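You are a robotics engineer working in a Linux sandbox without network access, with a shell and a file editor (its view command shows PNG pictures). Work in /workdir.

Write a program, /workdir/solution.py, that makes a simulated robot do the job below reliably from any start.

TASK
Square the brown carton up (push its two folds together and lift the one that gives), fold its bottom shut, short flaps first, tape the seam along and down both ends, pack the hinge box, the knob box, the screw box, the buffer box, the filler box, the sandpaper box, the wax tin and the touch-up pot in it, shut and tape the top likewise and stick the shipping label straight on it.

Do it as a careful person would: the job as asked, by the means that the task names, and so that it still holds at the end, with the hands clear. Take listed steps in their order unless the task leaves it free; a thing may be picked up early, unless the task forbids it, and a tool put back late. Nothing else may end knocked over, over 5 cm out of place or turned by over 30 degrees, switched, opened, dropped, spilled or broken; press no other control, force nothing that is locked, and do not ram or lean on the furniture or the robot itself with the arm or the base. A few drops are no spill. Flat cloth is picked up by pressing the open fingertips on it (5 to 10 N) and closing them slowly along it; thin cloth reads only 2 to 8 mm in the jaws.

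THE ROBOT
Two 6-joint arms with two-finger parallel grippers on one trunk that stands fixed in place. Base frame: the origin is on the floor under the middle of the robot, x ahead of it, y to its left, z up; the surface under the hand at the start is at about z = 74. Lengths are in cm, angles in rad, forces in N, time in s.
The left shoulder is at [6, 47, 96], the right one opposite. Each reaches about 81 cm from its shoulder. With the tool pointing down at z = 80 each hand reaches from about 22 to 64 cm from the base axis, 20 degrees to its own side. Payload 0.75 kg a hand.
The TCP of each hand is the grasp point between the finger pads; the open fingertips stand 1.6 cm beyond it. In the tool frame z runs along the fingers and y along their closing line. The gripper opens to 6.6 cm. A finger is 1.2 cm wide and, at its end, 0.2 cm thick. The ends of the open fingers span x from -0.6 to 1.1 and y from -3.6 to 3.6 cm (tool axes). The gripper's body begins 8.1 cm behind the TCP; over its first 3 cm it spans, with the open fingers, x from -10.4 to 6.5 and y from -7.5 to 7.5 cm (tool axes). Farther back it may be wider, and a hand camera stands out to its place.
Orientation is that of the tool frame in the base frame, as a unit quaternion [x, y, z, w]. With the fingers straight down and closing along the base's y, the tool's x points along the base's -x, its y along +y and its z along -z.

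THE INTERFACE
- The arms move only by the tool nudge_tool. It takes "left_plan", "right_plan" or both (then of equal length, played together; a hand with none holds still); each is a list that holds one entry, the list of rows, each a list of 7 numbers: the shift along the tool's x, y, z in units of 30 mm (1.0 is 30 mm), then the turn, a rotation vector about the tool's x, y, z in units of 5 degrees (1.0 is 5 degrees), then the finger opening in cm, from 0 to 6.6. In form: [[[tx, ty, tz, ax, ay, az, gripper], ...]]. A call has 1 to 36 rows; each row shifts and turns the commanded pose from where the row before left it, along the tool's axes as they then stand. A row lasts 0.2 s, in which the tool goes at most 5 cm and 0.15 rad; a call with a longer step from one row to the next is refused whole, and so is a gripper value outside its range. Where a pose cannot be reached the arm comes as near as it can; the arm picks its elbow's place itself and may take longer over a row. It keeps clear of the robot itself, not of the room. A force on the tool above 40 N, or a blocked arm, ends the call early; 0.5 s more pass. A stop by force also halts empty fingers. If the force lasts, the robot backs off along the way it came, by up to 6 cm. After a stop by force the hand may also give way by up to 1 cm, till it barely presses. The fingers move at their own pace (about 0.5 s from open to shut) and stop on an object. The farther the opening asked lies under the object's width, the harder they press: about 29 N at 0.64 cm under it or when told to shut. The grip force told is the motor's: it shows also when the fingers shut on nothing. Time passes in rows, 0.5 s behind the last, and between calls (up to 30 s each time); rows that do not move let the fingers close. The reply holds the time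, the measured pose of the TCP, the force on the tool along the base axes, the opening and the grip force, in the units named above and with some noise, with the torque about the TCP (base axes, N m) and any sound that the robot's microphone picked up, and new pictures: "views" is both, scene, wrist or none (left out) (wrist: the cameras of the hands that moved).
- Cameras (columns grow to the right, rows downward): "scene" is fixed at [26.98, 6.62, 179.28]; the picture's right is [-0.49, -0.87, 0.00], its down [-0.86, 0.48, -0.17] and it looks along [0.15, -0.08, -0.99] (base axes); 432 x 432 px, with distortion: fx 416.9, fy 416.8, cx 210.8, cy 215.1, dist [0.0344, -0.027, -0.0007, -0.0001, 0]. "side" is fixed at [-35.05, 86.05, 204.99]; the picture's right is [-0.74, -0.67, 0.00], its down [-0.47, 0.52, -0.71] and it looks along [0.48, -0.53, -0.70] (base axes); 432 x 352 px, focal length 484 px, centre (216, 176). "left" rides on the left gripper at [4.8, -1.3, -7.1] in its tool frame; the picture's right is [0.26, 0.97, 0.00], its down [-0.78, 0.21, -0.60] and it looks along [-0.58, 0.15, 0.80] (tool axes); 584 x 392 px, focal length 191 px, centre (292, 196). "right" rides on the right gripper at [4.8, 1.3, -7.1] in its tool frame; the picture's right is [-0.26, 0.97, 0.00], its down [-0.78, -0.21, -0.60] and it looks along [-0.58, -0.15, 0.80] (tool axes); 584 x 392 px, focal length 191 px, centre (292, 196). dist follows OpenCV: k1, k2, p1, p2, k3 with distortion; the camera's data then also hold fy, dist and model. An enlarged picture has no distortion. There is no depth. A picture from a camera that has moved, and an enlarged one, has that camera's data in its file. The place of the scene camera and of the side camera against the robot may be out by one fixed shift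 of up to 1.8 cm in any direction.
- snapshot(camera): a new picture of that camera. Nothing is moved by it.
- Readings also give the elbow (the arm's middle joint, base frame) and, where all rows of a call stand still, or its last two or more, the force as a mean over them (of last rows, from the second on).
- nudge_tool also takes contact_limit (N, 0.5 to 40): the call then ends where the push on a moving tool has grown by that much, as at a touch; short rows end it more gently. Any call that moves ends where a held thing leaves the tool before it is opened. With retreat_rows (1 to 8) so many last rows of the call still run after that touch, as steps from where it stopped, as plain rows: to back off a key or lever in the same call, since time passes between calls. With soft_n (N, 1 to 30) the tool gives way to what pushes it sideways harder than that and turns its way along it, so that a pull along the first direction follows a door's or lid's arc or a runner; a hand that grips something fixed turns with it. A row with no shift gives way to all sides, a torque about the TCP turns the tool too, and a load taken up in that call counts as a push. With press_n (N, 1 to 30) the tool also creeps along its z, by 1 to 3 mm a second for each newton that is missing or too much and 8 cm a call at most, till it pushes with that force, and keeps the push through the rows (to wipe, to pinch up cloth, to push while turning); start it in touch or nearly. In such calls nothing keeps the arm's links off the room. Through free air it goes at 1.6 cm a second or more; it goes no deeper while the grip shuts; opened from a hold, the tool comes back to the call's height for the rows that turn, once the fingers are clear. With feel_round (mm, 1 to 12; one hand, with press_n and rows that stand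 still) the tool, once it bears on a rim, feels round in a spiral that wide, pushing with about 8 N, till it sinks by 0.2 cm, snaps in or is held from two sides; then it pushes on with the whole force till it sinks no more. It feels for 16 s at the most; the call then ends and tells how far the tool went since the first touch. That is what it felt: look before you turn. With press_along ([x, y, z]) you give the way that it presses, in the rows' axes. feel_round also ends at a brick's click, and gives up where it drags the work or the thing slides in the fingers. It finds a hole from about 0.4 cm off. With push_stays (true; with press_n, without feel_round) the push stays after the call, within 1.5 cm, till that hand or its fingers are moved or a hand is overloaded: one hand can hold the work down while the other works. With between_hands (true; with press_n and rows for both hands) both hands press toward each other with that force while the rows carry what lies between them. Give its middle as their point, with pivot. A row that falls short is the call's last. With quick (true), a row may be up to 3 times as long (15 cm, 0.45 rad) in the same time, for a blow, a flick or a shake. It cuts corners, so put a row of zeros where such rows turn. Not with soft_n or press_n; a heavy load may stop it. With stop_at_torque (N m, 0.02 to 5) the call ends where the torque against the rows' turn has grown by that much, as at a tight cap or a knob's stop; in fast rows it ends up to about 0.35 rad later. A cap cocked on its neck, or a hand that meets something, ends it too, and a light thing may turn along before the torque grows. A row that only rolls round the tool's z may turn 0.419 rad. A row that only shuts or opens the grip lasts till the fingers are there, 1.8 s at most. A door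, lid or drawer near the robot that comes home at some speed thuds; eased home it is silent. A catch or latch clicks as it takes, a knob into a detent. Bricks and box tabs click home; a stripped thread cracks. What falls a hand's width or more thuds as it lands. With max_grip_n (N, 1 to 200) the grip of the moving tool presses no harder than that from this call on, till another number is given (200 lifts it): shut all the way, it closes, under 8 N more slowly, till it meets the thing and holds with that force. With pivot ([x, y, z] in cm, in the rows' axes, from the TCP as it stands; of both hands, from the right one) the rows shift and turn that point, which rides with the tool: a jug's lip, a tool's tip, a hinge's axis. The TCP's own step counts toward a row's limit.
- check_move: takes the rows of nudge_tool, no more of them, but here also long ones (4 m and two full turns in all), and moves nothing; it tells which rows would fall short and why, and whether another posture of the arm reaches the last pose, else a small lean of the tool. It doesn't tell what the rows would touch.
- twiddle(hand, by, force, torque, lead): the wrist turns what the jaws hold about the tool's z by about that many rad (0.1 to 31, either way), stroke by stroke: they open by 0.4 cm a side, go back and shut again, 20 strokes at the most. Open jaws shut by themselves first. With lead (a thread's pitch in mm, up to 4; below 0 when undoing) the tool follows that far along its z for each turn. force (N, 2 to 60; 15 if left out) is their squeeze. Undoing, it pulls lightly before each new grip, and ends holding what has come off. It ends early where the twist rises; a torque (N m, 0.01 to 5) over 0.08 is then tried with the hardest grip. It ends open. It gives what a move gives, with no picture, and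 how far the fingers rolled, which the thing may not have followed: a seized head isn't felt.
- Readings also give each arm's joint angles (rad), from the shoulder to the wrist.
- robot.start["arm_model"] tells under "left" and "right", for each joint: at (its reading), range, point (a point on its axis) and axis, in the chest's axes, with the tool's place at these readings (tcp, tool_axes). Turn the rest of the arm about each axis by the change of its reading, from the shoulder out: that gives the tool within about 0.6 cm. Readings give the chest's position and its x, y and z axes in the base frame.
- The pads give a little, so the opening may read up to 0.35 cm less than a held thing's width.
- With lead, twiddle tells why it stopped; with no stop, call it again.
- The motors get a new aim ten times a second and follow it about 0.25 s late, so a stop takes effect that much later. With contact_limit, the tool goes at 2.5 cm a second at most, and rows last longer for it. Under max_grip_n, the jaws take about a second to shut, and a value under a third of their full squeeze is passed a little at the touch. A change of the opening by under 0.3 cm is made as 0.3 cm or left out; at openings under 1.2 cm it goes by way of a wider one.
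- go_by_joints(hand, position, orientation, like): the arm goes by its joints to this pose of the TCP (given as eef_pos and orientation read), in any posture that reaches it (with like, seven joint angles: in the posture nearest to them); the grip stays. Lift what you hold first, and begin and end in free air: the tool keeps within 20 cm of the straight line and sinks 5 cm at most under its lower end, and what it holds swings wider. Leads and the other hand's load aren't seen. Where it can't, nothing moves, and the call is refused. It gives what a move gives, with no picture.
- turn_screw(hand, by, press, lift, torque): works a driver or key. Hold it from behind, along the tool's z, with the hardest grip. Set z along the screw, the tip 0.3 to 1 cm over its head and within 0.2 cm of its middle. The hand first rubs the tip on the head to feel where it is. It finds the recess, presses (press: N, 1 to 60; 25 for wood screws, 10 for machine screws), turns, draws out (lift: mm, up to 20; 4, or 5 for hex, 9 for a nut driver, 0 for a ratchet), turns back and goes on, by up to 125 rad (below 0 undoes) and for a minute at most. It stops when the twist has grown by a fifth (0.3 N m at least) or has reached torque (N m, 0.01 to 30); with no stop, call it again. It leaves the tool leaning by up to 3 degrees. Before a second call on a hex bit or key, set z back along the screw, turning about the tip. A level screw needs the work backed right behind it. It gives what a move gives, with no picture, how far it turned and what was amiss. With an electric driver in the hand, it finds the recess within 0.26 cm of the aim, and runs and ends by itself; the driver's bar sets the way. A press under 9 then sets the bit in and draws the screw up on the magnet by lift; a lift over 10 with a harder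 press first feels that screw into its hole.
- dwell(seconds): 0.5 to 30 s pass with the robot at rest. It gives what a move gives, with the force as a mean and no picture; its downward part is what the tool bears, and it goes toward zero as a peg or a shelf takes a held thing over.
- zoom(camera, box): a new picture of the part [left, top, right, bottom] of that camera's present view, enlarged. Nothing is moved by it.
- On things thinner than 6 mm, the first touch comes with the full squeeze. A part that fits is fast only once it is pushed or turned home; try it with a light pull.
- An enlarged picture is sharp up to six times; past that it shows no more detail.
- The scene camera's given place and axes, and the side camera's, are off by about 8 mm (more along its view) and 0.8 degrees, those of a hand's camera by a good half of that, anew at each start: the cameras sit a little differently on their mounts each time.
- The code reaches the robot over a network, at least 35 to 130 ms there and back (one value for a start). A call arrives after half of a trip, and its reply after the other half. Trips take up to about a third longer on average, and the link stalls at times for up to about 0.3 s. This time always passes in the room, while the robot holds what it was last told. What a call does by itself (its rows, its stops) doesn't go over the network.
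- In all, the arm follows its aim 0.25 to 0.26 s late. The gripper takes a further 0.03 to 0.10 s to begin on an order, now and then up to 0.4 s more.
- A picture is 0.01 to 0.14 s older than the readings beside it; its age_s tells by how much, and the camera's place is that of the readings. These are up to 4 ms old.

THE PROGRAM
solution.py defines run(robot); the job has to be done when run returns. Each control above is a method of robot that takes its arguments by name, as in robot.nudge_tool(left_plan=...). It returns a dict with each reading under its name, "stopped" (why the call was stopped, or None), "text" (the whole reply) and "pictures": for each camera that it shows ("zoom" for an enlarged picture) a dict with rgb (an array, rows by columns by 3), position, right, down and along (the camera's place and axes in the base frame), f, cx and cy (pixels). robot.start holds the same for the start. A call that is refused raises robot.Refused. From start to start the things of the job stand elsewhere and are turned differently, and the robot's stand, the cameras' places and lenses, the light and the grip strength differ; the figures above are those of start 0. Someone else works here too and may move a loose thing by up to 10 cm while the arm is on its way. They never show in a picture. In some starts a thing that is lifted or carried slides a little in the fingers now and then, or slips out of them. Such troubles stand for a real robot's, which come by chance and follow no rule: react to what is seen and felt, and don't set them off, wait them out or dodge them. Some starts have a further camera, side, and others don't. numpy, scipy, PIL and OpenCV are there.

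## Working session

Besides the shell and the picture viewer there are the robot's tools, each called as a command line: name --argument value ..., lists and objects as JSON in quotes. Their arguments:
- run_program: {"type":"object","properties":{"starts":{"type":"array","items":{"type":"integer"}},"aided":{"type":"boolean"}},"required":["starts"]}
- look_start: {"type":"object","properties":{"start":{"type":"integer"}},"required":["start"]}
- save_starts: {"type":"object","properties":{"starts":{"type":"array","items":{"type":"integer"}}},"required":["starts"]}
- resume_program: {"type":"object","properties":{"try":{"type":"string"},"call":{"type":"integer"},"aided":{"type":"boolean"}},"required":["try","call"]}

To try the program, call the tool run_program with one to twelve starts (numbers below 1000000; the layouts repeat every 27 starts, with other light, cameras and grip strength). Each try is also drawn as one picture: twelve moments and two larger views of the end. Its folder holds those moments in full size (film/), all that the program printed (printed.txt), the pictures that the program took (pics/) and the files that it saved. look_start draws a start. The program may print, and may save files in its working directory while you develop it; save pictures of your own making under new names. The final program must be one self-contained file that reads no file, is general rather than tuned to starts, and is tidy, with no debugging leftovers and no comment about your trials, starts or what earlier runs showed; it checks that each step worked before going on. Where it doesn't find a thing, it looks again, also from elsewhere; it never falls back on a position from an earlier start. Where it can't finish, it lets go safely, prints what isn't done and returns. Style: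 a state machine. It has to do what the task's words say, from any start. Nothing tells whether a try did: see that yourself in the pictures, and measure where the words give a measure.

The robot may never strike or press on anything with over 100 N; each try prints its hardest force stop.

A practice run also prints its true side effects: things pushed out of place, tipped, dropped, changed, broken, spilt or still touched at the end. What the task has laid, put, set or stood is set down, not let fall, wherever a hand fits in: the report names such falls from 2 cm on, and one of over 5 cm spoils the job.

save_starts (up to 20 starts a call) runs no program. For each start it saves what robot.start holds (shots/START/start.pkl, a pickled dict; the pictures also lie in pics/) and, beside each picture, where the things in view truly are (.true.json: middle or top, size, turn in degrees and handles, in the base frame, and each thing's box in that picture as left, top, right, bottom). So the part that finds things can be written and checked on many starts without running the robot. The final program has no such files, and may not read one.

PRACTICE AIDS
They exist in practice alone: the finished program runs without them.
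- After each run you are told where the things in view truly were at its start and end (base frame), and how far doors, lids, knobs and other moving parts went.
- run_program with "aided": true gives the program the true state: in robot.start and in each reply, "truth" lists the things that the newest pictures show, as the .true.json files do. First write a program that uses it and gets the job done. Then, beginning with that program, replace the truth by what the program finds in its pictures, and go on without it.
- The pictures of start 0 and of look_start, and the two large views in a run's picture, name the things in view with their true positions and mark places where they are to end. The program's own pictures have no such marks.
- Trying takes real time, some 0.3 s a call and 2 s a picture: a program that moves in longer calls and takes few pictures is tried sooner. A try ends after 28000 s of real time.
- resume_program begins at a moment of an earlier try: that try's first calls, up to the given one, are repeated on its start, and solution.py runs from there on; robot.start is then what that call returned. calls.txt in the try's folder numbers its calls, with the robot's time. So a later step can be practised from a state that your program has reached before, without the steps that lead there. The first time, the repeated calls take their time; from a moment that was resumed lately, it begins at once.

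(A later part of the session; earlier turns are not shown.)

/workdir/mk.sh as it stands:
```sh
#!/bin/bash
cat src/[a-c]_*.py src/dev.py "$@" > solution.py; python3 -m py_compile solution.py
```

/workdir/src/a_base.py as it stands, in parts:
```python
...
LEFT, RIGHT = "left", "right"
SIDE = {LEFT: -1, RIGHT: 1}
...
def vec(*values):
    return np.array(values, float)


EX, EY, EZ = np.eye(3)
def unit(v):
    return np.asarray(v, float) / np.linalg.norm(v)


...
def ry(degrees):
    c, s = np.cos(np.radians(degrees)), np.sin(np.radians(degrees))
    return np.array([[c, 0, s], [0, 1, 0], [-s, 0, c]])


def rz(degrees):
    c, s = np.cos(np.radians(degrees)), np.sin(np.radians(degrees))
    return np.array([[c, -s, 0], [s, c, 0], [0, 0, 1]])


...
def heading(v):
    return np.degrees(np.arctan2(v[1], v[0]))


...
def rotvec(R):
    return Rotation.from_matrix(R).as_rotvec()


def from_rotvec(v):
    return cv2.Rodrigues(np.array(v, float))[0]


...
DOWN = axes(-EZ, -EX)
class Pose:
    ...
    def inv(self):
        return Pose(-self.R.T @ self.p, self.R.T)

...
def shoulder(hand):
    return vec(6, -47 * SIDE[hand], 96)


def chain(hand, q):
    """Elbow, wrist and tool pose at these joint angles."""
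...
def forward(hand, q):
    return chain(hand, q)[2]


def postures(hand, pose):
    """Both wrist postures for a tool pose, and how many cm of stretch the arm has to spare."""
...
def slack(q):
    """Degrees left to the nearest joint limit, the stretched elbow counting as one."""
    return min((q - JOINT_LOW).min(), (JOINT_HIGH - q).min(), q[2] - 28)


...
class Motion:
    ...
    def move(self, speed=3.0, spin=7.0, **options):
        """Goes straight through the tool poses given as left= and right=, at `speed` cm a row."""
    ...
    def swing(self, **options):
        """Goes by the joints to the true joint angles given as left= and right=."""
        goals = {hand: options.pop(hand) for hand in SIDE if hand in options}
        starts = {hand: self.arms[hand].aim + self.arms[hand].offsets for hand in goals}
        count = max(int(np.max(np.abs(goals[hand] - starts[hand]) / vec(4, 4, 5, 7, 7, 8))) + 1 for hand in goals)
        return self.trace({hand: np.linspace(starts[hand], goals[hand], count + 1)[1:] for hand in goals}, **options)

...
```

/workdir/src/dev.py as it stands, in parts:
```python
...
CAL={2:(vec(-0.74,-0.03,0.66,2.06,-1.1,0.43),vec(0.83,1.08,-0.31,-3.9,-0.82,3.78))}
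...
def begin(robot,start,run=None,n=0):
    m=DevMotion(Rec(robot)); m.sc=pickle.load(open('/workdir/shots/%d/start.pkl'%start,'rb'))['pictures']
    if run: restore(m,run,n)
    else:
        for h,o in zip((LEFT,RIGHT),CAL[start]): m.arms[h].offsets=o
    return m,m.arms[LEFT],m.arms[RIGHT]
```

View /workdir/v/a.png

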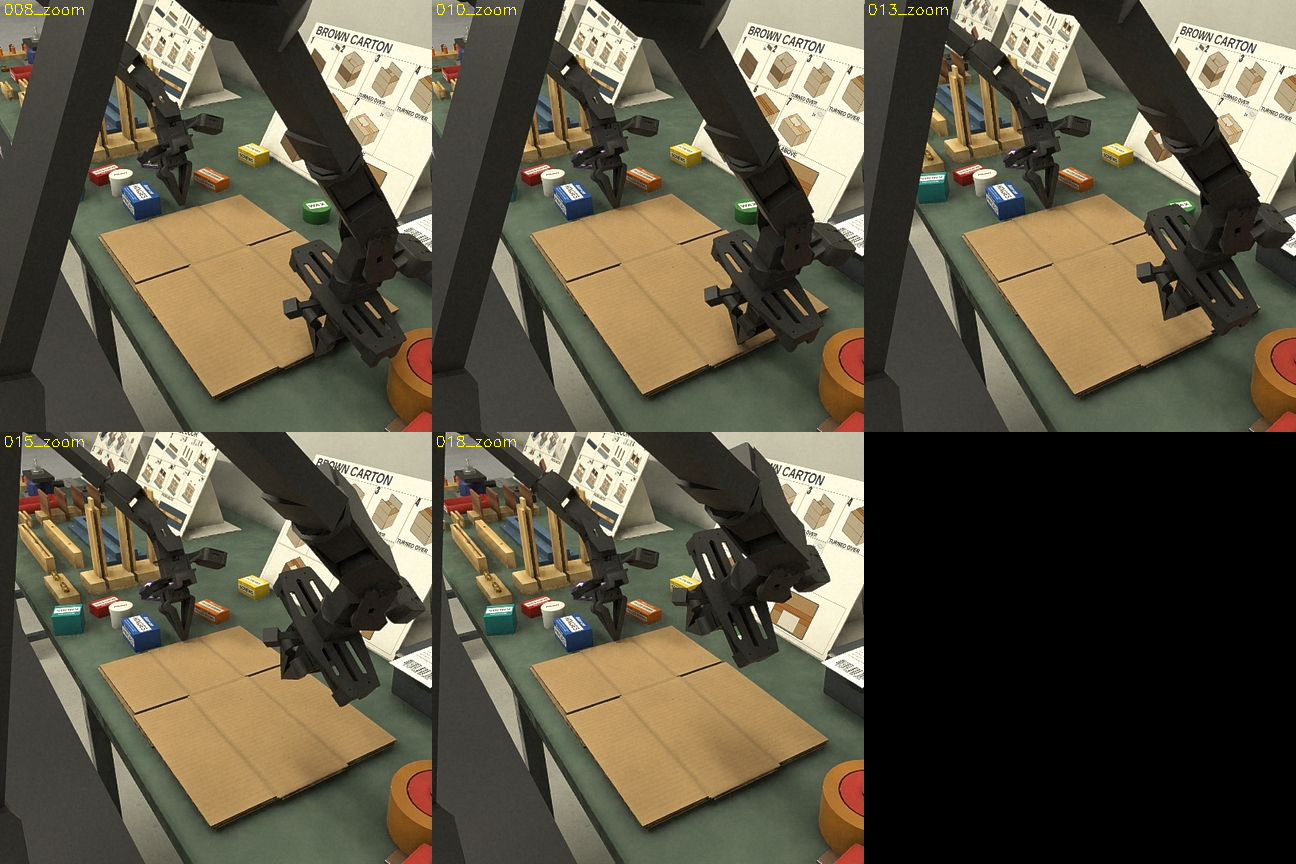

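```bash
cd /workdir; cat > exp/e2.py <<'E'
def run(robot):
    global lag
    lag0=lag; lag=lambda h,q,w:0.5*lag0(h,q,w)
    CAL[2]=(np.zeros(6),np.zeros(6))
    m,L,R=begin(robot,2); rng=np.random.default_rng(int(robot.start['left_eef_pos'][0]*100))
    def sample(h,base=None):
        while 1:
            if base is None:
                p=vec(rng.uniform(22,62),-SIDE[h]*(rng.uniform(12,55) if h==RIGHT else rng.uniform(10,20)),rng.uniform(90,115))
                a=heading(p-shoulder(h)); P=Pose(p,rz(a+rng.uniform(-30,30))@ry(rng.uniform(-60,15))@rz(rng.uniform(-40,40))@DOWN)
            else: P=Pose(base.p+rng.uniform(-3,3,3),from_rotvec(rng.uniform(-.08,.08,3))@base.R)
            q=postures(h,P)[0][0]
            if slack(q)>5 and q[4]>15 and abs(q[3])<70 and P.p[2]>88 and -SIDE[h]*P.p[1]>9: return q
    for i in range(25):
        m.swing(left=sample(LEFT),right=sample(RIGHT))
        for k in range(3):
            m.move(left=forward(LEFT,sample(LEFT,L.goal)),right=forward(RIGHT,sample(RIGHT,R.goal)),speed=[.7,1.5,3][k])
E
./mk.sh exp/e2.py
```

```text
(no output)
```

run_program --starts '[16,26]'

```text
start 16: the program ran to its end; ended at 188 s after 100 calls; force stops 0; side effects: none; picture: runs/012_start16/film.png
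truly, at the start (base frame, cm): brown carton middle [41.0, 6.5, 74.2], turned -90.0 degrees; hinge box middle [37.0, 22.6, 75.8], turned 178.0 degrees; brown carton inside top [36.5, 6.5, 82.8], turned -90.0 degrees; knob box middle [37.1, 32.0, 76.0], turned 6.0 degrees; screw box middle [62.1, 19.1, 75.4], turned -79.0 degrees; buffer box middle [48.1, 25.7, 75.1], turned -146.0 degrees; filler box middle [59.9, 10.2, 75.1], turned 68.0 degrees; sandpaper box middle [44.3, 43.3, 75.2], turned -147.0 degrees; wax tin middle [61.0, 30.0, 75.3], turned -62.0 degrees; touch-up pot middle [58.3, 44.8, 76.0], turned 82.0 degrees; shipping label middle [65.5, -18.0, 81.5], turned -90.0 degrees; middle rail middle [45.5, 52.5, 84.3], turned -90.0 degrees; end rail middle [39.0, 52.5, 84.3], turned -90.0 degrees; end rail middle [52.0, 52.5, 84.3], turned -90.0 degrees; brown carton back bottom flap middle [31.6, -10.5, 75.2], turned to 0.0 degrees (shut 90.0, open 0.0); brown carton front bottom flap middle [31.6, 6.5, 74.2], turned to 0.0 degrees (shut 90.0, open 0.0)
truly, at the end (base frame, cm): brown carton middle [41.0, 6.5, 74.2], turned -90.0 degrees; hinge box middle [37.0, 22.6, 75.8], turned 178.0 degrees; brown carton inside top [36.5, 6.5, 82.8], turned -90.0 degrees; knob box middle [37.1, 32.0, 76.0], turned 6.0 degrees; screw box middle [62.1, 19.1, 75.4], turned -79.0 degrees; buffer box middle [48.1, 25.7, 75.1], turned -146.0 degrees; filler box middle [59.9, 10.2, 75.1], turned 68.0 degrees; sandpaper box middle [44.3, 43.3, 75.2], turned -147.0 degrees; wax tin middle [61.0, 30.0, 75.3], turned -62.0 degrees; touch-up pot middle [58.3, 44.8, 76.0], turned 82.0 degrees; shipping label middle [65.5, -18.0, 81.5], turned -90.0 degrees; brown carton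 left wall middle [41.0, 10.0, 74.9], turned to 2.0 degrees (shut 90.0, open 0.0); brown carton left bottom flap middle [32.0, 10.0, 74.9], turned to 0.0 degrees (shut 90.0, open 0.0); brown carton left top flap middle [50.0, 10.0, 74.9], turned to 0.0 degrees (shut 90.0, open 0.0); brown carton front bottom flap middle [31.6, 6.5, 74.2], turned to 0.0 degrees (shut 90.0, open 0.0); brown carton front top flap middle [50.4, 6.5, 74.2], turned to 0.0 degrees (shut 90.0, open 0.0)
truly, parts that move: brown carton back bottom flap turns from 90 (shut) to 0 (open) degrees: 0 at the start, 0 to 0 on the way, 0 at the end; brown carton front bottom flap turns from 90 (shut) to 0 (open) degrees: 0 at the start, 0 to 0 on the way, 0 at the end; brown carton right bottom flap turns from 90 (shut) to 0 (open) degrees: -0 at the start, -0 to -0 on the way, -0 at the end; brown carton right wall turns from 90 (shut) to 0 (open) degrees: 2 at the start, 2 to 2 on the way, 2 at the end; brown carton left bottom flap turns from 90 (shut) to 0 (open) degrees: 0 at the start, 0 to 0 on the way, 0 at the end; brown carton back wall turns from 90 (shut) to 0 (open) degrees: 178 at the start, 178 to 178 on the way, 178 at the end; brown carton left wall turns from 90 (shut) to 0 (open) degrees: 2 at the start, 2 to 2 on the way, 2 at the end; brown carton left top flap turns from 90 (shut) to 0 (open) degrees: 0 at the start, 0 to 0 on the way, 0 at the end

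start 26: the program ran to its end; ended at 185 s after 100 calls; force stops 0; side effects: none; picture: runs/012_start26/film.png
truly, at the start (base frame, cm): brown carton middle [41.0, 6.5, 74.2], turned -90.0 degrees; hinge box middle [31.1, 32.2, 75.8], turned 166.0 degrees; brown carton inside top [36.5, 6.5, 82.8], turned -90.0 degrees; knob box middle [32.8, 42.3, 76.0], turned -80.0 degrees; screw box middle [46.2, 28.0, 75.4], turned -4.0 degrees; buffer box middle [62.8, 19.3, 75.1], turned 115.0 degrees; filler box middle [64.3, 8.0, 75.1], turned 42.0 degrees; sandpaper box middle [48.6, 42.9, 75.2], turned 95.0 degrees; wax tin middle [55.0, 21.6, 75.3], turned 7.0 degrees; touch-up pot middle [60.3, 36.2, 76.0], turned -81.0 degrees; shipping label middle [65.5, -18.0, 81.5], turned -90.0 degrees; brown carton back bottom flap middle [31.6, -10.5, 75.2], turned to 0.0 degrees (shut 90.0, open 0.0); brown carton back wall middle [41.0, -10.5, 75.2], turned to 178.0 degrees (shut 90.0, open 0.0); brown carton front bottom flap middle [31.6, 6.5, 74.2], turned to 0.0 degrees (shut 90.0, open 0.0); end rail middle [39.0, 52.5, 84.3], turned -90.0 degrees; brown carton left bottom flap middle [32.0, 10.0, 74.9], turned to 0.0 degrees (shut 90.0, open 0.0)
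truly, at the end (base frame, cm): brown carton middle [41.0, 6.5, 74.2], turned -90.0 degrees; hinge box middle [31.1, 32.2, 75.8], turned 166.0 degrees; brown carton inside top [36.5, 6.5, 82.8], turned -90.0 degrees; knob box middle [32.8, 42.3, 76.0], turned -80.0 degrees; screw box middle [46.2, 28.0, 75.4], turned -4.0 degrees; buffer box middle [62.8, 19.3, 75.1], turned 115.0 degrees; filler box middle [64.3, 8.0, 75.1], turned 42.0 degrees; sandpaper box middle [48.6, 42.9, 75.2], turned 95.0 degrees; wax tin middle [55.0, 21.6, 75.3], turned 7.0 degrees; touch-up pot middle [60.3, 36.2, 76.0], turned -81.0 degrees; shipping label middle [65.5, -18.0, 81.5], turned -90.0 degrees; red tape gun middle [44.9, -36.1, 76.9], turned 10.0 degrees; brown carton left bottom flap middle [32.0, 10.0, 74.9], turned to 0.0 degrees (shut 90.0, open 0.0); brown carton left wall middle [41.0, 10.0, 74.9], turned to 2.0 degrees (shut 90.0, open 0.0); brown carton front bottom flap middle [31.6, 6.5, 74.2], turned to 0.0 degrees (shut 90.0, open 0.0); brown carton left top flap middle [50.0, 10.0, 74.9], turned to 0.0 degrees (shut 90.0, open 0.0)
truly, parts that move: brown carton back bottom flap turns from 90 (shut) to 0 (open) degrees: 0 at the start, 0 to 0 on the way, 0 at the end; brown carton back wall turns from 90 (shut) to 0 (open) degrees: 178 at the start, 178 to 178 on the way, 178 at the end; brown carton front bottom flap turns from 90 (shut) to 0 (open) degrees: 0 at the start, 0 to 0 on the way, 0 at the end; brown carton left bottom flap turns from 90 (shut) to 0 (open) degrees: 0 at the start, 0 to 0 on the way, 0 at the end; brown carton left wall turns from 90 (shut) to 0 (open) degrees: 2 at the start, 2 to 2 on the way, 2 at the end; brown carton left top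 flap turns from 90 (shut) to 0 (open) degrees: 0 at the start, 0 to 0 on the way, 0 at the end; brown carton front top flap turns from 90 (shut) to 0 (open) degrees: 0 at the start, 0 to 0 on the way, 0 at the end; brown carton back top flap turns from 90 (shut) to 0 (open) degrees: 0 at the start, 0 to 0 on the way, 0 at the end
```

```bash
cd /workdir; grep -c stop runs/012*/log.txt; grep -i -m3 "short" runs/012*/log.txt | cut -c1-400; cat > lag2.py <<'E'
import sys,pickle,glob; sys.path.insert(0,'src'); from a_base import *
np.set_printoptions(precision=3,suppress=True,linewidth=200)
def feat(h,q):
    e,w,P=chain(h,q); S=shoulder(h); d=unit((w-S)*vec(1,1,0)); r=lambda X:(X-S)@d
    f=unit(w-e); s=SIDE[h]; z=P.R[:,2]; ax5=unit(np.cross(f,z))
    g=np.cross(z,-EZ)
    return [0,(r(e)*.5+r(w)*.9+(r(P.p)-r(w))*.3)/50,((r(w)-r(e))*.9+(r(P.p)-r(w))*.3)/30,s*g@f,g@ax5,0]
for f in sorted(glob.glob(sys.argv[1]+'*/calls.pkl')):
  C=pickle.load(open(f,'rb'))
  for h in SIDE:
    c=[e for e in C if e['h']==h]; D=np.array([e['q']-e['qc'] for e in c])[1:]; dq=np.diff([e['q'] for e in c],axis=0); G=np.array([feat(h,e['q']) for e in c])[1:]; W=np.array([e['way'] for e in c])[1:]
    print(f,h)
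    for j in range(6):
        ok=(abs(dq[:,j])>1)&(W[:,j]*dq[:,j]>0); s=np.sign(dq[ok,j]); g=G[ok,j]
        X=np.c_[np.ones(len(s)),g,-s,-s*abs(g)]; k=np.linalg.lstsq(X,D[ok,j],rcond=None)[0]; r=D[ok,j]-X@k
        print('  ',j,k,'sd %.2f'%r.std(),'auto %.2f'%np.corrcoef(r[1:],r[:-1])[0,1],ok.sum(),'g',g.min().round(2),g.max().round(2))
E
python3 lag2.py runs/012
```

```text
runs/012_start16/log.txt:0
runs/012_start26/log.txt:0
runs/012_start16/calls.pkl left
   0 [-2.773  0.     0.297  0.   ] sd 3.13 auto 0.75 78 g 0.0 0.0
   1 [ 1.174  5.206  6.303 -5.027] sd 2.50 auto 0.70 70 g 0.23 1.4
   2 [ 27.95  -33.332   0.056   0.214] sd 3.97 auto 0.57 81 g 0.81 1.04
   3 [ 1.077  1.487 -1.145  2.646] sd 3.19 auto 0.34 82 g -0.66 0.36
   4 [-0.404 -0.605  0.704 -2.772] sd 3.85 auto 0.56 78 g -0.31 0.68
   5 [-4.79   0.    -0.496  0.   ] sd 5.14 auto 0.69 80 g 0.0 0.0
runs/012_start16/calls.pkl right
   0 [6.433 0.    1.059 0.   ] sd 5.35 auto 0.41 75 g 0.0 0.0
   1 [-6.589  7.444  0.801 -0.115] sd 5.98 auto 0.87 74 g 0.05 1.3
   2 [  8.686 -16.553   9.438 -10.39 ] sd 5.88 auto 0.80 83 g 0.68 1.0
   3 [-1.216  3.357  1.426 -8.591] sd 6.42 auto 0.65 79 g -0.66 0.4
   4 [ 6.583  1.61  -0.511  2.45 ] sd 4.26 auto 0.74 83 g -0.52 0.71
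   5 [-5.133  0.     1.025  0.   ] sd 8.74 auto 0.68 80 g 0.0 0.0
runs/012_start26/calls.pkl left
   0 [0.128 0.    0.142 0.   ] sd 0.17 auto 0.45 78 g 0.0 0.0
   1 [-0.274  1.164  0.329  0.785] sd 0.18 auto 0.16 88 g 0.55 1.32
   2 [ 0.059 -0.043  0.369  0.215] sd 0.34 auto 0.04 87 g 0.8 1.06
   3 [-0.306 -0.221  0.151  0.44 ] sd 0.35 auto 0.46 86 g -0.3 0.46
   4 [ 0.112  0.158  0.35  -0.097] sd 0.23 auto 0.18 82 g -0.19 0.8
   5 [0.057 0.    0.295 0.   ] sd 0.36 auto 0.35 83 g 0.0 0.0
runs/012_start26/calls.pkl right
   0 [-0.788  0.     0.074  0.   ] sd 0.90 auto 0.57 84 g 0.0 0.0
   1 [-0.132  0.404  0.543  0.682] sd 0.37 auto 0.35 73 g -0.04 1.05
   2 [ 0.816 -0.43   0.464  0.067] sd 0.23 auto 0.13 84 g 0.73 1.04
   3 [ 1.437 -1.439  0.194  0.337] sd 0.95 auto 0.67 86 g -0.58 0.47
   4 [-0.006  0.394  0.377 -0.332] sd 0.55 auto 0.56 82 g -0.21 0.59
   5 [-1.122  0.    -0.005  0.   ] sd 1.04 auto 0.56 91 g 0.0 0.0
```

```bash
cd /workdir; python3 - <<'E'
import sys,pickle,glob; sys.path.insert(0,'src'); from a_base import *
np.set_printoptions(precision=1,suppress=True,linewidth=200)
for run,h in(('012_start16',LEFT),('012_start16',RIGHT),('012_start26',RIGHT)):
    C=[e for e in pickle.load(open(f'runs/{run}/calls.pkl','rb')) if e['h']==h]; print(run,h); prev=0
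    for i,e in enumerate(C):
        d=forward(h,e['q'])@forward(h,e['qc']).inv(); r=np.degrees(rotvec(d.R)); 
        if i and np.linalg.norm(r-prev)>4.2: print(e['n'],r,forward(h,e['q']).p-forward(h,e['qc']).p,C[i-1]['q'],e['q'])
        prev=r
    print('last',r,forward(h,e['q']).p-forward(h,e['qc']).p)
E
awk 'length>175' runs/012*/log.txt | head -5 | cut -c1-400; head -12 runs/012_start16/log.txt
```

```text
012_start16 left
21 [4.8 4.7 3.6] [ 4.5 -1.6 -4.2] [ 46.4  10.2  99.8  -3.5  47.8 -20.2] [ 56.1  -1.2 111.  -12.9  38.8  -8.5]
29 [ 3.1  0.9 -4.7] [ 2.  -1.3 -4.2] [ 35.1   0.8 102.1  27.5  40.3 -83. ] [ 27.5  49.9  16.4  12.   85.7 -32.8]
last [ 3.5  2.3 -3. ] [ 3.1  1.1 -5. ]
012_start16 right
2 [-1.   3.2 -3.1] [2.7 2.9 2.2] [ -53.   -40.6  167.6   57.    78.4 -111.5] [ -52.9  -40.6  167.8   57.3   78.2 -111.5]
3 [-2.  -0.3  0.1] [5.5 1.1 2.8] [ -52.9  -40.6  167.8   57.3   78.2 -111.5] [ -52.9  -40.6  167.8   57.3   78.2 -111.5]
21 [-3.2  5.1 17.8] [-5.6 11.8  2.2] [52.9 15.1 87.  -0.1 81.4 -4. ] [ 30.7  55.8  14.2  -3.4 106.5   3.5]
29 [-3.7 -2.4  9.4] [-4.8 -1.1  3.9] [ 43.2 -48.5 151.1 -13.   48.2   3.3] [ 57.2 -12.4 109.7  -3.7  85.7 -20.3]
last [-2.1 -4.2 12.5] [0.4 5.5 5.6]
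012_start26 right
last [ 1.5 -0.5 -0.3] [-0.  -0.   0.5]
1 6.7  l tip [26. 18.1 112.5] err [0.1 -0.1 -0.3] F [4 -4 5] g 6.60 r tip [23.5 -40.7 92.8] err [0.2 -0. 0.6] F [3 -4 1] g 6.60
2 7.5  l tip [25.6 18.3 112.7] err [1.9 -0.7 -2.3] F [2 0 -2] g 6.60 r tip [23.5 -40.7 92.8] err [2.7 2.7 2.3] F [2 -6 1] g 6.60
3 8.3  l tip [26. 18.8 112.9] err [1.1 -1.9 -2.2] F [1 -2 -2] g 6.60 r tip [23.5 -40.7 92.8] err [5.5 1.3 2.8] F [1 -5 1] g 6.60
4 9.1  l tip [24.2 18. 114.2] err [1. -1.9 -2.2] F [2 -2 1] g 6.60 r tip [25.7 -40.9 94.1] err [5.1 1.3 2.6] F [-5 3 0] g 6.60
5 14.4  l tip [40.6 12.1 102.7] err [0.6 -1.7 -2.2] F [-7 6 -3] g 6.60 r tip [49.5 -38.7 100.4] err [5.1 1.3 2.3] F [-6 -2 -1] g 6.60
6 16.2  l tip [40.8 12.3 102. ] err [0.8 -1.9 -2.3] F [4 -5 2] g 6.60 r tip [51.8 -40.5 97.9] err [5.2 1.2 2.3] F [-7 -1 -1] g 6.60
7 17.4  l tip [38.6 10.5 102. ] err [1.1 -1.8 -2.9] F [7 -7 3] g 6.60 r tip [53.6 -38.6 97.9] err [5.2 1.2 2.2] F [-7 -2 -2] g 6.60
8 18.4  l tip [38.4 11.8 102.1] err [0.9 -2. -2.8] F [4 -4 0] g 6.60 r tip [56.2 -40.5 96. ] err [5. 1.2 2.1] F [-6 -2 -1] g 6.60
9 21.6  l tip [60. 16.8 96.8] err [0.7 -1.7 -2.2] F [-14 8 -4] g 6.60 r tip [40.9 -19.5 110.9] err [5.9 2.1 0.8] F [-1 0 -4] g 6.60
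10 23.4  l tip [57.3 18.6 97.2] err [0.8 -1.7 -3.6] F [14 -7 4] g 6.60 r tip [39.4 -18.4 113.4] err [5.6 2.1 1.4] F [-5 -3 -4] g 6.60
11 24.6  l tip [56.4 15.8 97.5] err [0.8 -1.8 -2.1] F [-13 8 -4] g 6.60 r tip [36.6 -18.5 113.9] err [5.8 2.3 1.1] F [6 5 3] g 6.60
12 25.6  l tip [54.6 18.6 94.5] err [0.9 -1.8 -3.3] F [11 -6 2] g 6.60 r tip [38.6 -17.1 116.8] err [5.5 2.2 1.3] F [-6 -4 -6] g 6.60
```

```bash
cd /workdir; ls; ls src exp runs; cat src/a_base.py
```

```text
__pycache__
ba.py
cal.py
exp
lag.py
lag2.py
lg.py
mk.sh
pics
rect.py
res.py
runs
shots
solution.py
src
start0
tools.py
v
exp:
e1.py
e2.py

runs:
002_start1
004_start2
005_start2
006_start2
007_start1
007_start2
008_start2
009_start4
010_start2
011_start2
012_start16
012_start26

src:
a_base.py
dev.py
kin.py
x0.py
"""Square up, tape, pack, seal and label the brown carton. Lengths in cm, base frame."""
import re

import cv2
import numpy as np
from scipy.ndimage import map_coordinates
from scipy.spatial.transform import Rotation

LEFT, RIGHT = "left", "right"
SIDE = {LEFT: -1, RIGHT: 1}
TABLE = 74.0
TIP = 1.6
OPEN = 6.6


class Trouble(Exception):
    """A step that could not be done or did not work."""


# ---------------------------------------------------------------- geometry

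def vec(*values):
    return np.array(values, float)


EX, EY, EZ = np.eye(3)


def unit(v):
    return np.asarray(v, float) / np.linalg.norm(v)


def turn(axis, degrees):
    return cv2.Rodrigues(unit(axis) * np.radians(degrees))[0]


def rx(degrees):
    c, s = np.cos(np.radians(degrees)), np.sin(np.radians(degrees))
    return np.array([[1, 0, 0], [0, c, -s], [0, s, c]])


def ry(degrees):
    c, s = np.cos(np.radians(degrees)), np.sin(np.radians(degrees))
    return np.array([[c, 0, s], [0, 1, 0], [-s, 0, c]])


def rz(degrees):
    c, s = np.cos(np.radians(degrees)), np.sin(np.radians(degrees))
    return np.array([[c, -s, 0], [s, c, 0], [0, 0, 1]])


def sind(degrees):
    return np.sin(np.radians(degrees))


def cosd(degrees):
    return np.cos(np.radians(degrees))


def heading(v):
    return np.degrees(np.arctan2(v[1], v[0]))


def wrap(degrees, period=360):
    return (degrees + period / 2) % period - period / 2


def rotvec(R):
    return Rotation.from_matrix(R).as_rotvec()


def from_rotvec(v):
    return cv2.Rodrigues(np.array(v, float))[0]


def axes(z, x):
    """The rotation with this z axis whose x axis is nearest to x."""
    z = unit(z)
    x = unit(np.asarray(x, float) - z * np.dot(x, z))
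    return np.c_[x, np.cross(z, x), z]


DOWN = axes(-EZ, -EX)


class Pose:
    def __init__(self, p=(0, 0, 0), R=np.eye(3)):
        self.p, self.R = np.array(p, float), np.array(R, float)

    def __matmul__(self, other):
        if isinstance(other, Pose):
            return Pose(self.p + self.R @ other.p, self.R @ other.R)
        return np.asarray(other, float) @ self.R.T + self.p

    def __add__(self, shift):
        return Pose(self.p + shift, self.R)

    def inv(self):
        return Pose(-self.R.T @ self.p, self.R.T)

    def ahead(self, cm):
        return self + self.R[:, 2] * cm

    def toward(self, other, part):
        return Pose(self.p + (other.p - self.p) * part, self.R @ from_rotvec(rotvec(self.R.T @ other.R) * part))

    def gap(self, other):
        """Distance in cm and angle in degrees to the other pose."""
        cosine = np.clip((np.trace(self.R.T @ other.R) - 1) / 2, -1, 1)
        return np.linalg.norm(self.p - other.p), np.degrees(np.arccos(cosine))


def tip_at(point, R):
    """The tool pose that has its fingertips at the point."""
    return Pose(point, R).ahead(-TIP)


def on_table(x, y, yaw):
    return Pose((x, y, TABLE), rz(yaw))


# ---------------------------------------------------------------- kinematics (joint angles in degrees)

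UPPER_ARM = vec(6, 0, 30)
FOREARM, HAND = 30.0, 20.0
JOINT_LOW = vec(-175, -104, 2, -175, -105, -175)
JOINT_HIGH = vec(175, 70, 178, 175, 126, 175)
FLANGE = np.array([[0, 0, 1], [0, 1, 0], [-1, 0, 0.0]])


def shoulder(hand):
    return vec(6, -47 * SIDE[hand], 96)


def chain(hand, q):
    """Elbow, wrist and tool pose at these joint angles."""
    s = SIDE[hand]
    upper = rz(s * q[0]) @ ry(q[1])
    fore = upper @ ry(q[2] - 90)
    elbow = shoulder(hand) + upper @ UPPER_ARM
    wrist = elbow + fore[:, 0] * FOREARM
    last = fore @ rx(s * q[3]) @ ry(q[4]) @ rx(s * q[5])
    return elbow, wrist, Pose(wrist + last[:, 0] * HAND, last @ FLANGE)


def forward(hand, q):
    return chain(hand, q)[2]


def postures(hand, pose):
    """Both wrist postures for a tool pose, and how many cm of stretch the arm has to spare."""
    s = SIDE[hand]
    w = pose.p - pose.R[:, 2] * HAND - shoulder(hand)
    d, upper = np.linalg.norm(w), np.linalg.norm(UPPER_ARM)
    bend = np.arctan2(UPPER_ARM[0], UPPER_ARM[2])
    lift = np.arccos(np.clip((upper ** 2 + d * d - FOREARM ** 2) / (2 * upper * d), -1, 1))
    fold = np.arccos(np.clip((d * d - upper ** 2 - FOREARM ** 2) / (2 * upper * FOREARM), -1, 1))
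    arm = np.degrees([s * np.arctan2(w[1], w[0]), np.arctan2(np.hypot(w[0], w[1]), w[2]) - lift - bend, fold + bend])
    M = (rz(s * arm[0]) @ ry(arm[1] + arm[2] - 90)).T @ pose.R @ FLANGE.T
    found = [np.r_[arm, np.degrees([s * np.arctan2(f * M[1, 0], -f * M[2, 0]), f * np.arccos(np.clip(M[0, 0], -1, 1)),
                                    s * np.arctan2(f * M[0, 1], f * M[0, 2])])] for f in (1, -1)]
    return found, upper + FOREARM - d


def inverse(hand, pose, near):
    """The joint angles for a tool pose that continue from `near`."""
    found = [near + wrap(q - near) for q in postures(hand, pose)[0]]
    return min(found, key=lambda q: np.abs(q - near).sum())


def slack(q):
    """Degrees left to the nearest joint limit, the stretched elbow counting as one."""
    return min((q - JOINT_LOW).min(), (JOINT_HIGH - q).min(), q[2] - 28)


def lag(hand, q, way):
    """How far the joints rest from their command after moving in the directions `way`."""
    elbow, wrist, _ = chain(hand, q)
    reach = np.linalg.norm((wrist - shoulder(hand))[:2])
    sag = vec(0, np.clip(0.055 * (reach - 40), -0.3, 1.1), 0.1, 0, 0, 0)
    friction = vec(0.2, np.clip(1.0 + 0.022 * (reach - 39), 0.6, 1.4), 0.65, 0.2, 0.3, 0.25)
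    return sag - way * friction


# ---------------------------------------------------------------- motion

class Arm:
    """One arm: its calibration, where it is and what it has been told."""

    def __init__(self, hand, reading):
        self.hand = hand
        self.offsets = np.zeros(6)
        self.mount = Pose()
        self.way = np.zeros(6)
        self.bias = np.zeros(6)
        self.read(reading)
        self.grip = min(OPEN, self.opening)
        self.command = self.reported
        self.aim = self.joints.copy()

    def read(self, reading):
        name = self.hand + "_"
        self.joints = np.degrees(np.array(reading[name + "joint angles"])[[0, 1, 3, 4, 5, 6]])
        self.reported = Pose(reading[name + "eef_pos"], Rotation.from_quat(reading[name + "orientation"]).as_matrix())
        self.opening = reading[name + "opening"]
        self.force = np.array(reading[name + "force"])

    @property
    def q(self):
        return self.joints + self.offsets

    @property
    def pose(self):
        """Where the tool truly is."""
        return forward(self.hand, self.q)

    @property
    def goal(self):
        """Where the tool was last sent."""
        return forward(self.hand, self.aim + self.offsets)

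    @property
    def tip(self):
        return self.pose.ahead(TIP).p

    def commands(self, path):
        """Tool commands that lead the joints along a path of true joint angles, in spite of friction."""
        poses = []
        for q in path:
            q = q - self.offsets
            self.way = np.clip(self.way + (q - self.aim) / 0.15, -1, 1)
            self.aim = q
            poses.append(forward(self.hand, q - lag(self.hand, q, self.way) - self.bias))
        return poses


class Motion:
    """Moves one or both hands along paths of true tool poses."""

    def __init__(self, robot):
        self.robot = robot
        self.reply = robot.start
        self.arms = {hand: Arm(hand, robot.start) for hand in SIDE}

    def take(self, reply):
        self.reply = reply
        for arm in self.arms.values():
            arm.read(reply)
        return reply

    def play(self, commands, **options):
        """Sends tool commands row by row; returns why the robot stopped, or None."""
        rows = {hand: [] for hand in commands}
        ends = {hand: [self.arms[hand].command] for hand in commands}
        for step in zip(*commands.values()):
            gaps = [ends[hand][-1].gap(pose) for hand, pose in zip(commands, step)]
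            parts = int(max(max(cm / 4.8, angle / 8.3) for cm, angle in gaps)) + 1
            for hand, pose in zip(commands, step):
                first = ends[hand][-1]
                for k in range(1, parts + 1):
                    ends[hand].append(first.toward(pose, k / parts))
                    change = ends[hand][-2].inv() @ ends[hand][-1]
                    rows[hand].append([*(change.p / 3), *(np.degrees(rotvec(change.R)) / 5), self.arms[hand].grip])
        count = len(next(iter(rows.values())))
        size = -(-count // -(-count // 36))
        for first in range(0, count, size):
            plans = {hand + "_plan": [np.array(rows[hand][first:first + size]).tolist()] for hand in rows}
            stopped = self.take(self.robot.nudge_tool(**plans, **options))["stopped"]
            if stopped:
                self.resume(stopped, {hand: poses[first:first + size + 1] for hand, poses in ends.items()})
                return stopped
        for hand in commands:
            self.arms[hand].command = ends[hand][-1]
        return None

    def resume(self, why, ends):
        """Finds where the commands stand after a stop."""
        row = re.search(r"row (\d+)", why)
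        for hand, poses in ends.items():
            arm = self.arms[hand]
            arm.command = arm.reported
            if row and "row's line" in why:
                k = min(int(row.group(1)), len(poses) - 1)
                way = poses[k].p - poses[k - 1].p
                if np.linalg.norm(way) > 0.02:
                    arm.command = poses[k] + unit(way) * (unit(way) @ (arm.reported.p - poses[k].p))
            arm.aim = arm.joints.copy()

    def trace(self, paths, **options):
        """Follows paths of true joint angles, one row for each entry."""
        return self.play({hand: self.arms[hand].commands(path) for hand, path in paths.items()}, **options)

    def move(self, speed=3.0, spin=7.0, **options):
        """Goes straight through the tool poses given as left= and right=, at `speed` cm a row."""
        legs = {hand: options.pop(hand) for hand in SIDE if hand in options}
        legs = {hand: [self.arms[hand].goal] + ([way] if isinstance(way, Pose) else list(way))
                for hand, way in legs.items()}
        paths = {hand: [self.arms[hand].aim + self.arms[hand].offsets] for hand in legs}
        for k in range(max(map(len, legs.values())) - 1):
            pairs = {hand: (way[min(k, len(way) - 1)], way[min(k + 1, len(way) - 1)]) for hand, way in legs.items()}
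            gaps = [a.gap(b) for a, b in pairs.values()]
            count = max(1, int(np.ceil(max(max(cm / speed, angle / spin) for cm, angle in gaps) - 1e-3)))
            for hand, (a, b) in pairs.items():
                for i in range(1, count + 1):
                    paths[hand].append(inverse(hand, a.toward(b, i / count), paths[hand][-1]))
        return self.trace({hand: path[1:] for hand, path in paths.items()}, **options)

    def swing(self, **options):
        """Goes by the joints to the true joint angles given as left= and right=."""
        goals = {hand: options.pop(hand) for hand in SIDE if hand in options}
        starts = {hand: self.arms[hand].aim + self.arms[hand].offsets for hand in goals}
        count = max(int(np.max(np.abs(goals[hand] - starts[hand]) / vec(4, 4, 5, 7, 7, 8))) + 1 for hand in goals)
        return self.trace({hand: np.linspace(starts[hand], goals[hand], count + 1)[1:] for hand in goals}, **options)

    def settle(self, *hands, within=0.2, tries=3):
        """In free air: takes out what is left between each tool and its goal."""
        for _ in range(tries):
            commands = {}
            for hand in hands:
                arm = self.arms[hand]
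                cm, angle = arm.pose.gap(arm.goal)
                if cm > within or angle > 5 * within:
                    error = arm.joints - arm.aim
                    arm.bias = np.clip(arm.bias + error, -5, 5)
                    arm.way = np.where(np.abs(error) > 0.12, -np.sign(error), arm.way)
                    commands[hand] = arm.commands([arm.aim + arm.offsets] * 2)
            if not commands:
                return
            self.play(commands)

    def jaws(self, rows=3, **options):
        """Sets the finger openings given as left= and right=."""
        hands = [hand for hand in SIDE if hand in options]
        for hand in hands:
            self.arms[hand].grip = options.pop(hand)
        return self.play({hand: [self.arms[hand].command] * rows for hand in hands}, **options)
```

```bash
cd /workdir; cat src/dev.py; cat exp/e1.py; cat mk.sh res.py tools.py
```

```text
# ---- development helpers
import pickle, time, os
import sys,types
_mod=types.ModuleType('devmod'); sys.modules['devmod']=_mod
for _k,_v in list(globals().items()):
    if isinstance(_v,type) and _v.__module__==__name__: _v.__module__='devmod'; setattr(_mod,_k,_v)
np.set_printoptions(precision=2,suppress=True,linewidth=200)
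LOG=open('log.txt','w',buffering=1)
def say(*a): print(*a,file=LOG)
CAL={2:(vec(-0.74,-0.03,0.66,2.06,-1.1,0.43),vec(0.83,1.08,-0.31,-3.9,-0.82,3.78))}
class Rec:
    def __init__(s,robot):
        s.r=robot; s.start=robot.start; s.Refused=robot.Refused; s.n=0; s.truth={}; s.calls=[]; s.see(robot.start)
    def see(s,r):
        for t in r.get('truth') or []: s.truth[t['name']]=dict(t,n=s.n)
    def __getattr__(s,name):
        f=getattr(s.r,name)
        def g(**k):
            r=f(**k); s.n+=1; s.see(r); return r
        return g
class DevMotion(Motion):
    def play(s,commands,**o):
        r=super().play(commands,**o)
        t=''
        for h in commands:
            a=s.arms[h]; t+=' %s tip %s err %s F %s g %.2f'%(h[0],np.round(a.tip,1),np.round(a.pose.p-a.goal.p,1),np.round(a.force).astype(int),a.opening)
            s.robot.calls.append(dict(n=s.robot.n,h=h,q=a.joints,qc=inverse(h,a.command,a.joints),aim=a.aim,way=a.way.copy(),F=a.force,g=a.opening,stop=r,bias=a.bias.copy()))
        extra=[l for l in s.reply['text'].split('\n') if not re.match(r'(left|right)[_ ]|chest|clock|stops so',l)]
        say(s.robot.n,s.reply['clock'],re.sub(r'\[ +','[',re.sub(' +',' ',t)),*extra)
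        s.dump(); return r
    def dump(s):
        with open('state.pkl','ab') as f: pickle.dump((s.robot.n,{h:dict(vars(a)) for h,a in s.arms.items()},getattr(s,'extra',None)),f)
        pickle.dump(s.robot.calls,open('calls.pkl','wb'))
class _U(pickle.Unpickler):
    def find_class(s,m,n): return globals()[n] if n in globals() and not m.startswith('numpy') else super().find_class(m,n)
def restore(m,run,n):
    f=open('/workdir/runs/%s/state.pkl'%run,'rb'); best=None
    try:
        while 1:
            e=_U(f).load()
            if e[0]<=n: best=e
    except EOFError: pass
    for h,d in best[1].items(): vars(m.arms[h]).update(d)
    m.robot.n=n; m.extra=best[2]
def angles(m):
    t=m.robot.truth; n=m.robot.n
    say('   ',' | '.join('%s %.0f'%(k.replace('brown carton ',''),v['now']) for k,v in sorted(t.items()) if 'now' in v and v['n']==n),
        *['%s %s yaw %s tilt %s'%(k,t[k]['centre'],t[k]['yaw'],t[k]['tilt']) for k in('brown carton','red tape gun') if k in t and t[k]['n']==n])
def look(m,P=None,half=25,cam='scene'):
    if P is None: r=m.robot.snapshot(camera=cam)
    else:
        sc=m.sc[cam]; q=np.array(P)-sc['position']; d=q@sc['along']; u=sc['cx']+sc['f']*(q@sc['right'])/d; v=sc['cy']+sc['f']*(q@sc['down'])/d; w=sc['f']*half/d
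        H,W=sc['rgb'].shape[:2]; w=min(w,H/2); u=np.clip(u,w,W-w); v=np.clip(v,w,H-w)
        r=m.robot.zoom(camera=cam,box=[int(u-w),int(v-w),int(u+w),int(v+w)])
    angles(m); return r
def begin(robot,start,run=None,n=0):
    m=DevMotion(Rec(robot)); m.sc=pickle.load(open('/workdir/shots/%d/start.pkl'%start,'rb'))['pictures']
    if run: restore(m,run,n)
    else:
        for h,o in zip((LEFT,RIGHT),CAL[start]): m.arms[h].offsets=o
    return m,m.arms[LEFT],m.arms[RIGHT]
def run(robot):
    m,L,R=begin(robot,2)
    K=on_table(41,-3.5,0); c=K@vec(0,-6,8)
    RL=K.R@rx(-28)@DOWN; RR=K.R@rx(15)@DOWN
    L.grip=R.grip=0
    A=K@vec(2,12,.3); B=K@vec(0,-12,.3); C=K@vec(0,-29,.4)
    m.move(left=tip_at(A+vec(0,1.2,12),RL),right=tip_at(C+vec(0,-1.5,12),RR),speed=4)
    m.move(left=tip_at(A+vec(0,1.2,3),RL),right=tip_at(C+vec(0,-1.5,3),RR))
    m.settle(LEFT,RIGHT)
    m.move(left=tip_at(A+vec(0,1.2,0),RL),right=tip_at(C+vec(0,-1.5,0),RR),speed=1)
    look(m,c,32)
    m.move(left=tip_at(A+vec(0,0,0),RL),right=tip_at(C+vec(0,.6,0),RR),speed=.5)
    look(m,c,32)
    def arc(a,r=16.4): return tip_at(B+K.R@vec(0,-r*cosd(a),r*sind(a)),K.R@rx(15+a*.45)@DOWN)
    for a0,a1 in((0,15),(15,45),(45,70)):
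        m.move(right=[arc(a) for a in np.arange(a0+3,a1+1,3)],speed=1.5)
        look(m,c,32)
#!/bin/bash
cat src/[a-c]_*.py src/dev.py "$@" > solution.py; python3 -m py_compile solution.py
from tools import *
r=max(glob.glob('runs/*'),key=os.path.getmtime) if len(sys.argv)<5 else 'runs/'+sys.argv[4]
os.path.exists('v/a.png') and os.remove('v/a.png'); print(r); print(open(r+'/log.txt').read())
ps=[p for p in pics(r,sys.argv[3] if len(sys.argv)>3 else '*') if '/000_' not in p]
if ps: show(ps,int(sys.argv[1]) if len(sys.argv)>1 else 4,float(sys.argv[2]) if len(sys.argv)>2 else 1)
import pickle, json, numpy as np, cv2
from PIL import Image
def st(i): return pickle.load(open(f'shots/{i}/start.pkl','rb'))
def truth(i):
    import glob
    out={}
    for f in sorted(glob.glob(f'shots/{i}/pics/*.true.json')):
        for t in json.load(open(f))['things']: out.setdefault(t['name'],t)
    return out
def save(name,img,s=1):
    if s!=1: img=cv2.resize(img,None,fx=s,fy=s,interpolation=cv2.INTER_CUBIC)
    Image.fromarray(img).save('v/'+name+'.png')
def mont(ims,cols):
    h=max(i.shape[0] for i in ims); w=max(i.shape[1] for i in ims)
    rows=(len(ims)+cols-1)//cols
    M=np.zeros((h*rows,w*cols,3),np.uint8)
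    for k,i in enumerate(ims): M[k//cols*h:k//cols*h+i.shape[0],k%cols*w:k%cols*w+i.shape[1]]=i
    return M
import glob, sys, os
def lastrun():
    return sorted(glob.glob('runs/*'))[-1]
def pic(path):
    d=json.load(open(path[:-4]+'.json')); d={k:(np.array(v) if isinstance(v,list) else v) for k,v in d.items()}
    d['rgb']=np.array(Image.open(path).convert('RGB')); return d
def pics(run,pat='*'): return sorted(glob.glob(f'{run}/pics/{pat}.png'))
def show(paths,cols=3,s=1,name='a'):
    ims=[]
    for p in paths:
        im=np.array(Image.open(p).convert('RGB'))
        if s!=1: im=cv2.resize(im,None,fx=s,fy=s,interpolation=cv2.INTER_AREA if s<1 else cv2.INTER_CUBIC)
        cv2.putText(im,os.path.basename(p)[:-4],(3,14),0,0.5,(255,255,0),1); ims.append(im)
    save(name,mont(ims,cols))
```

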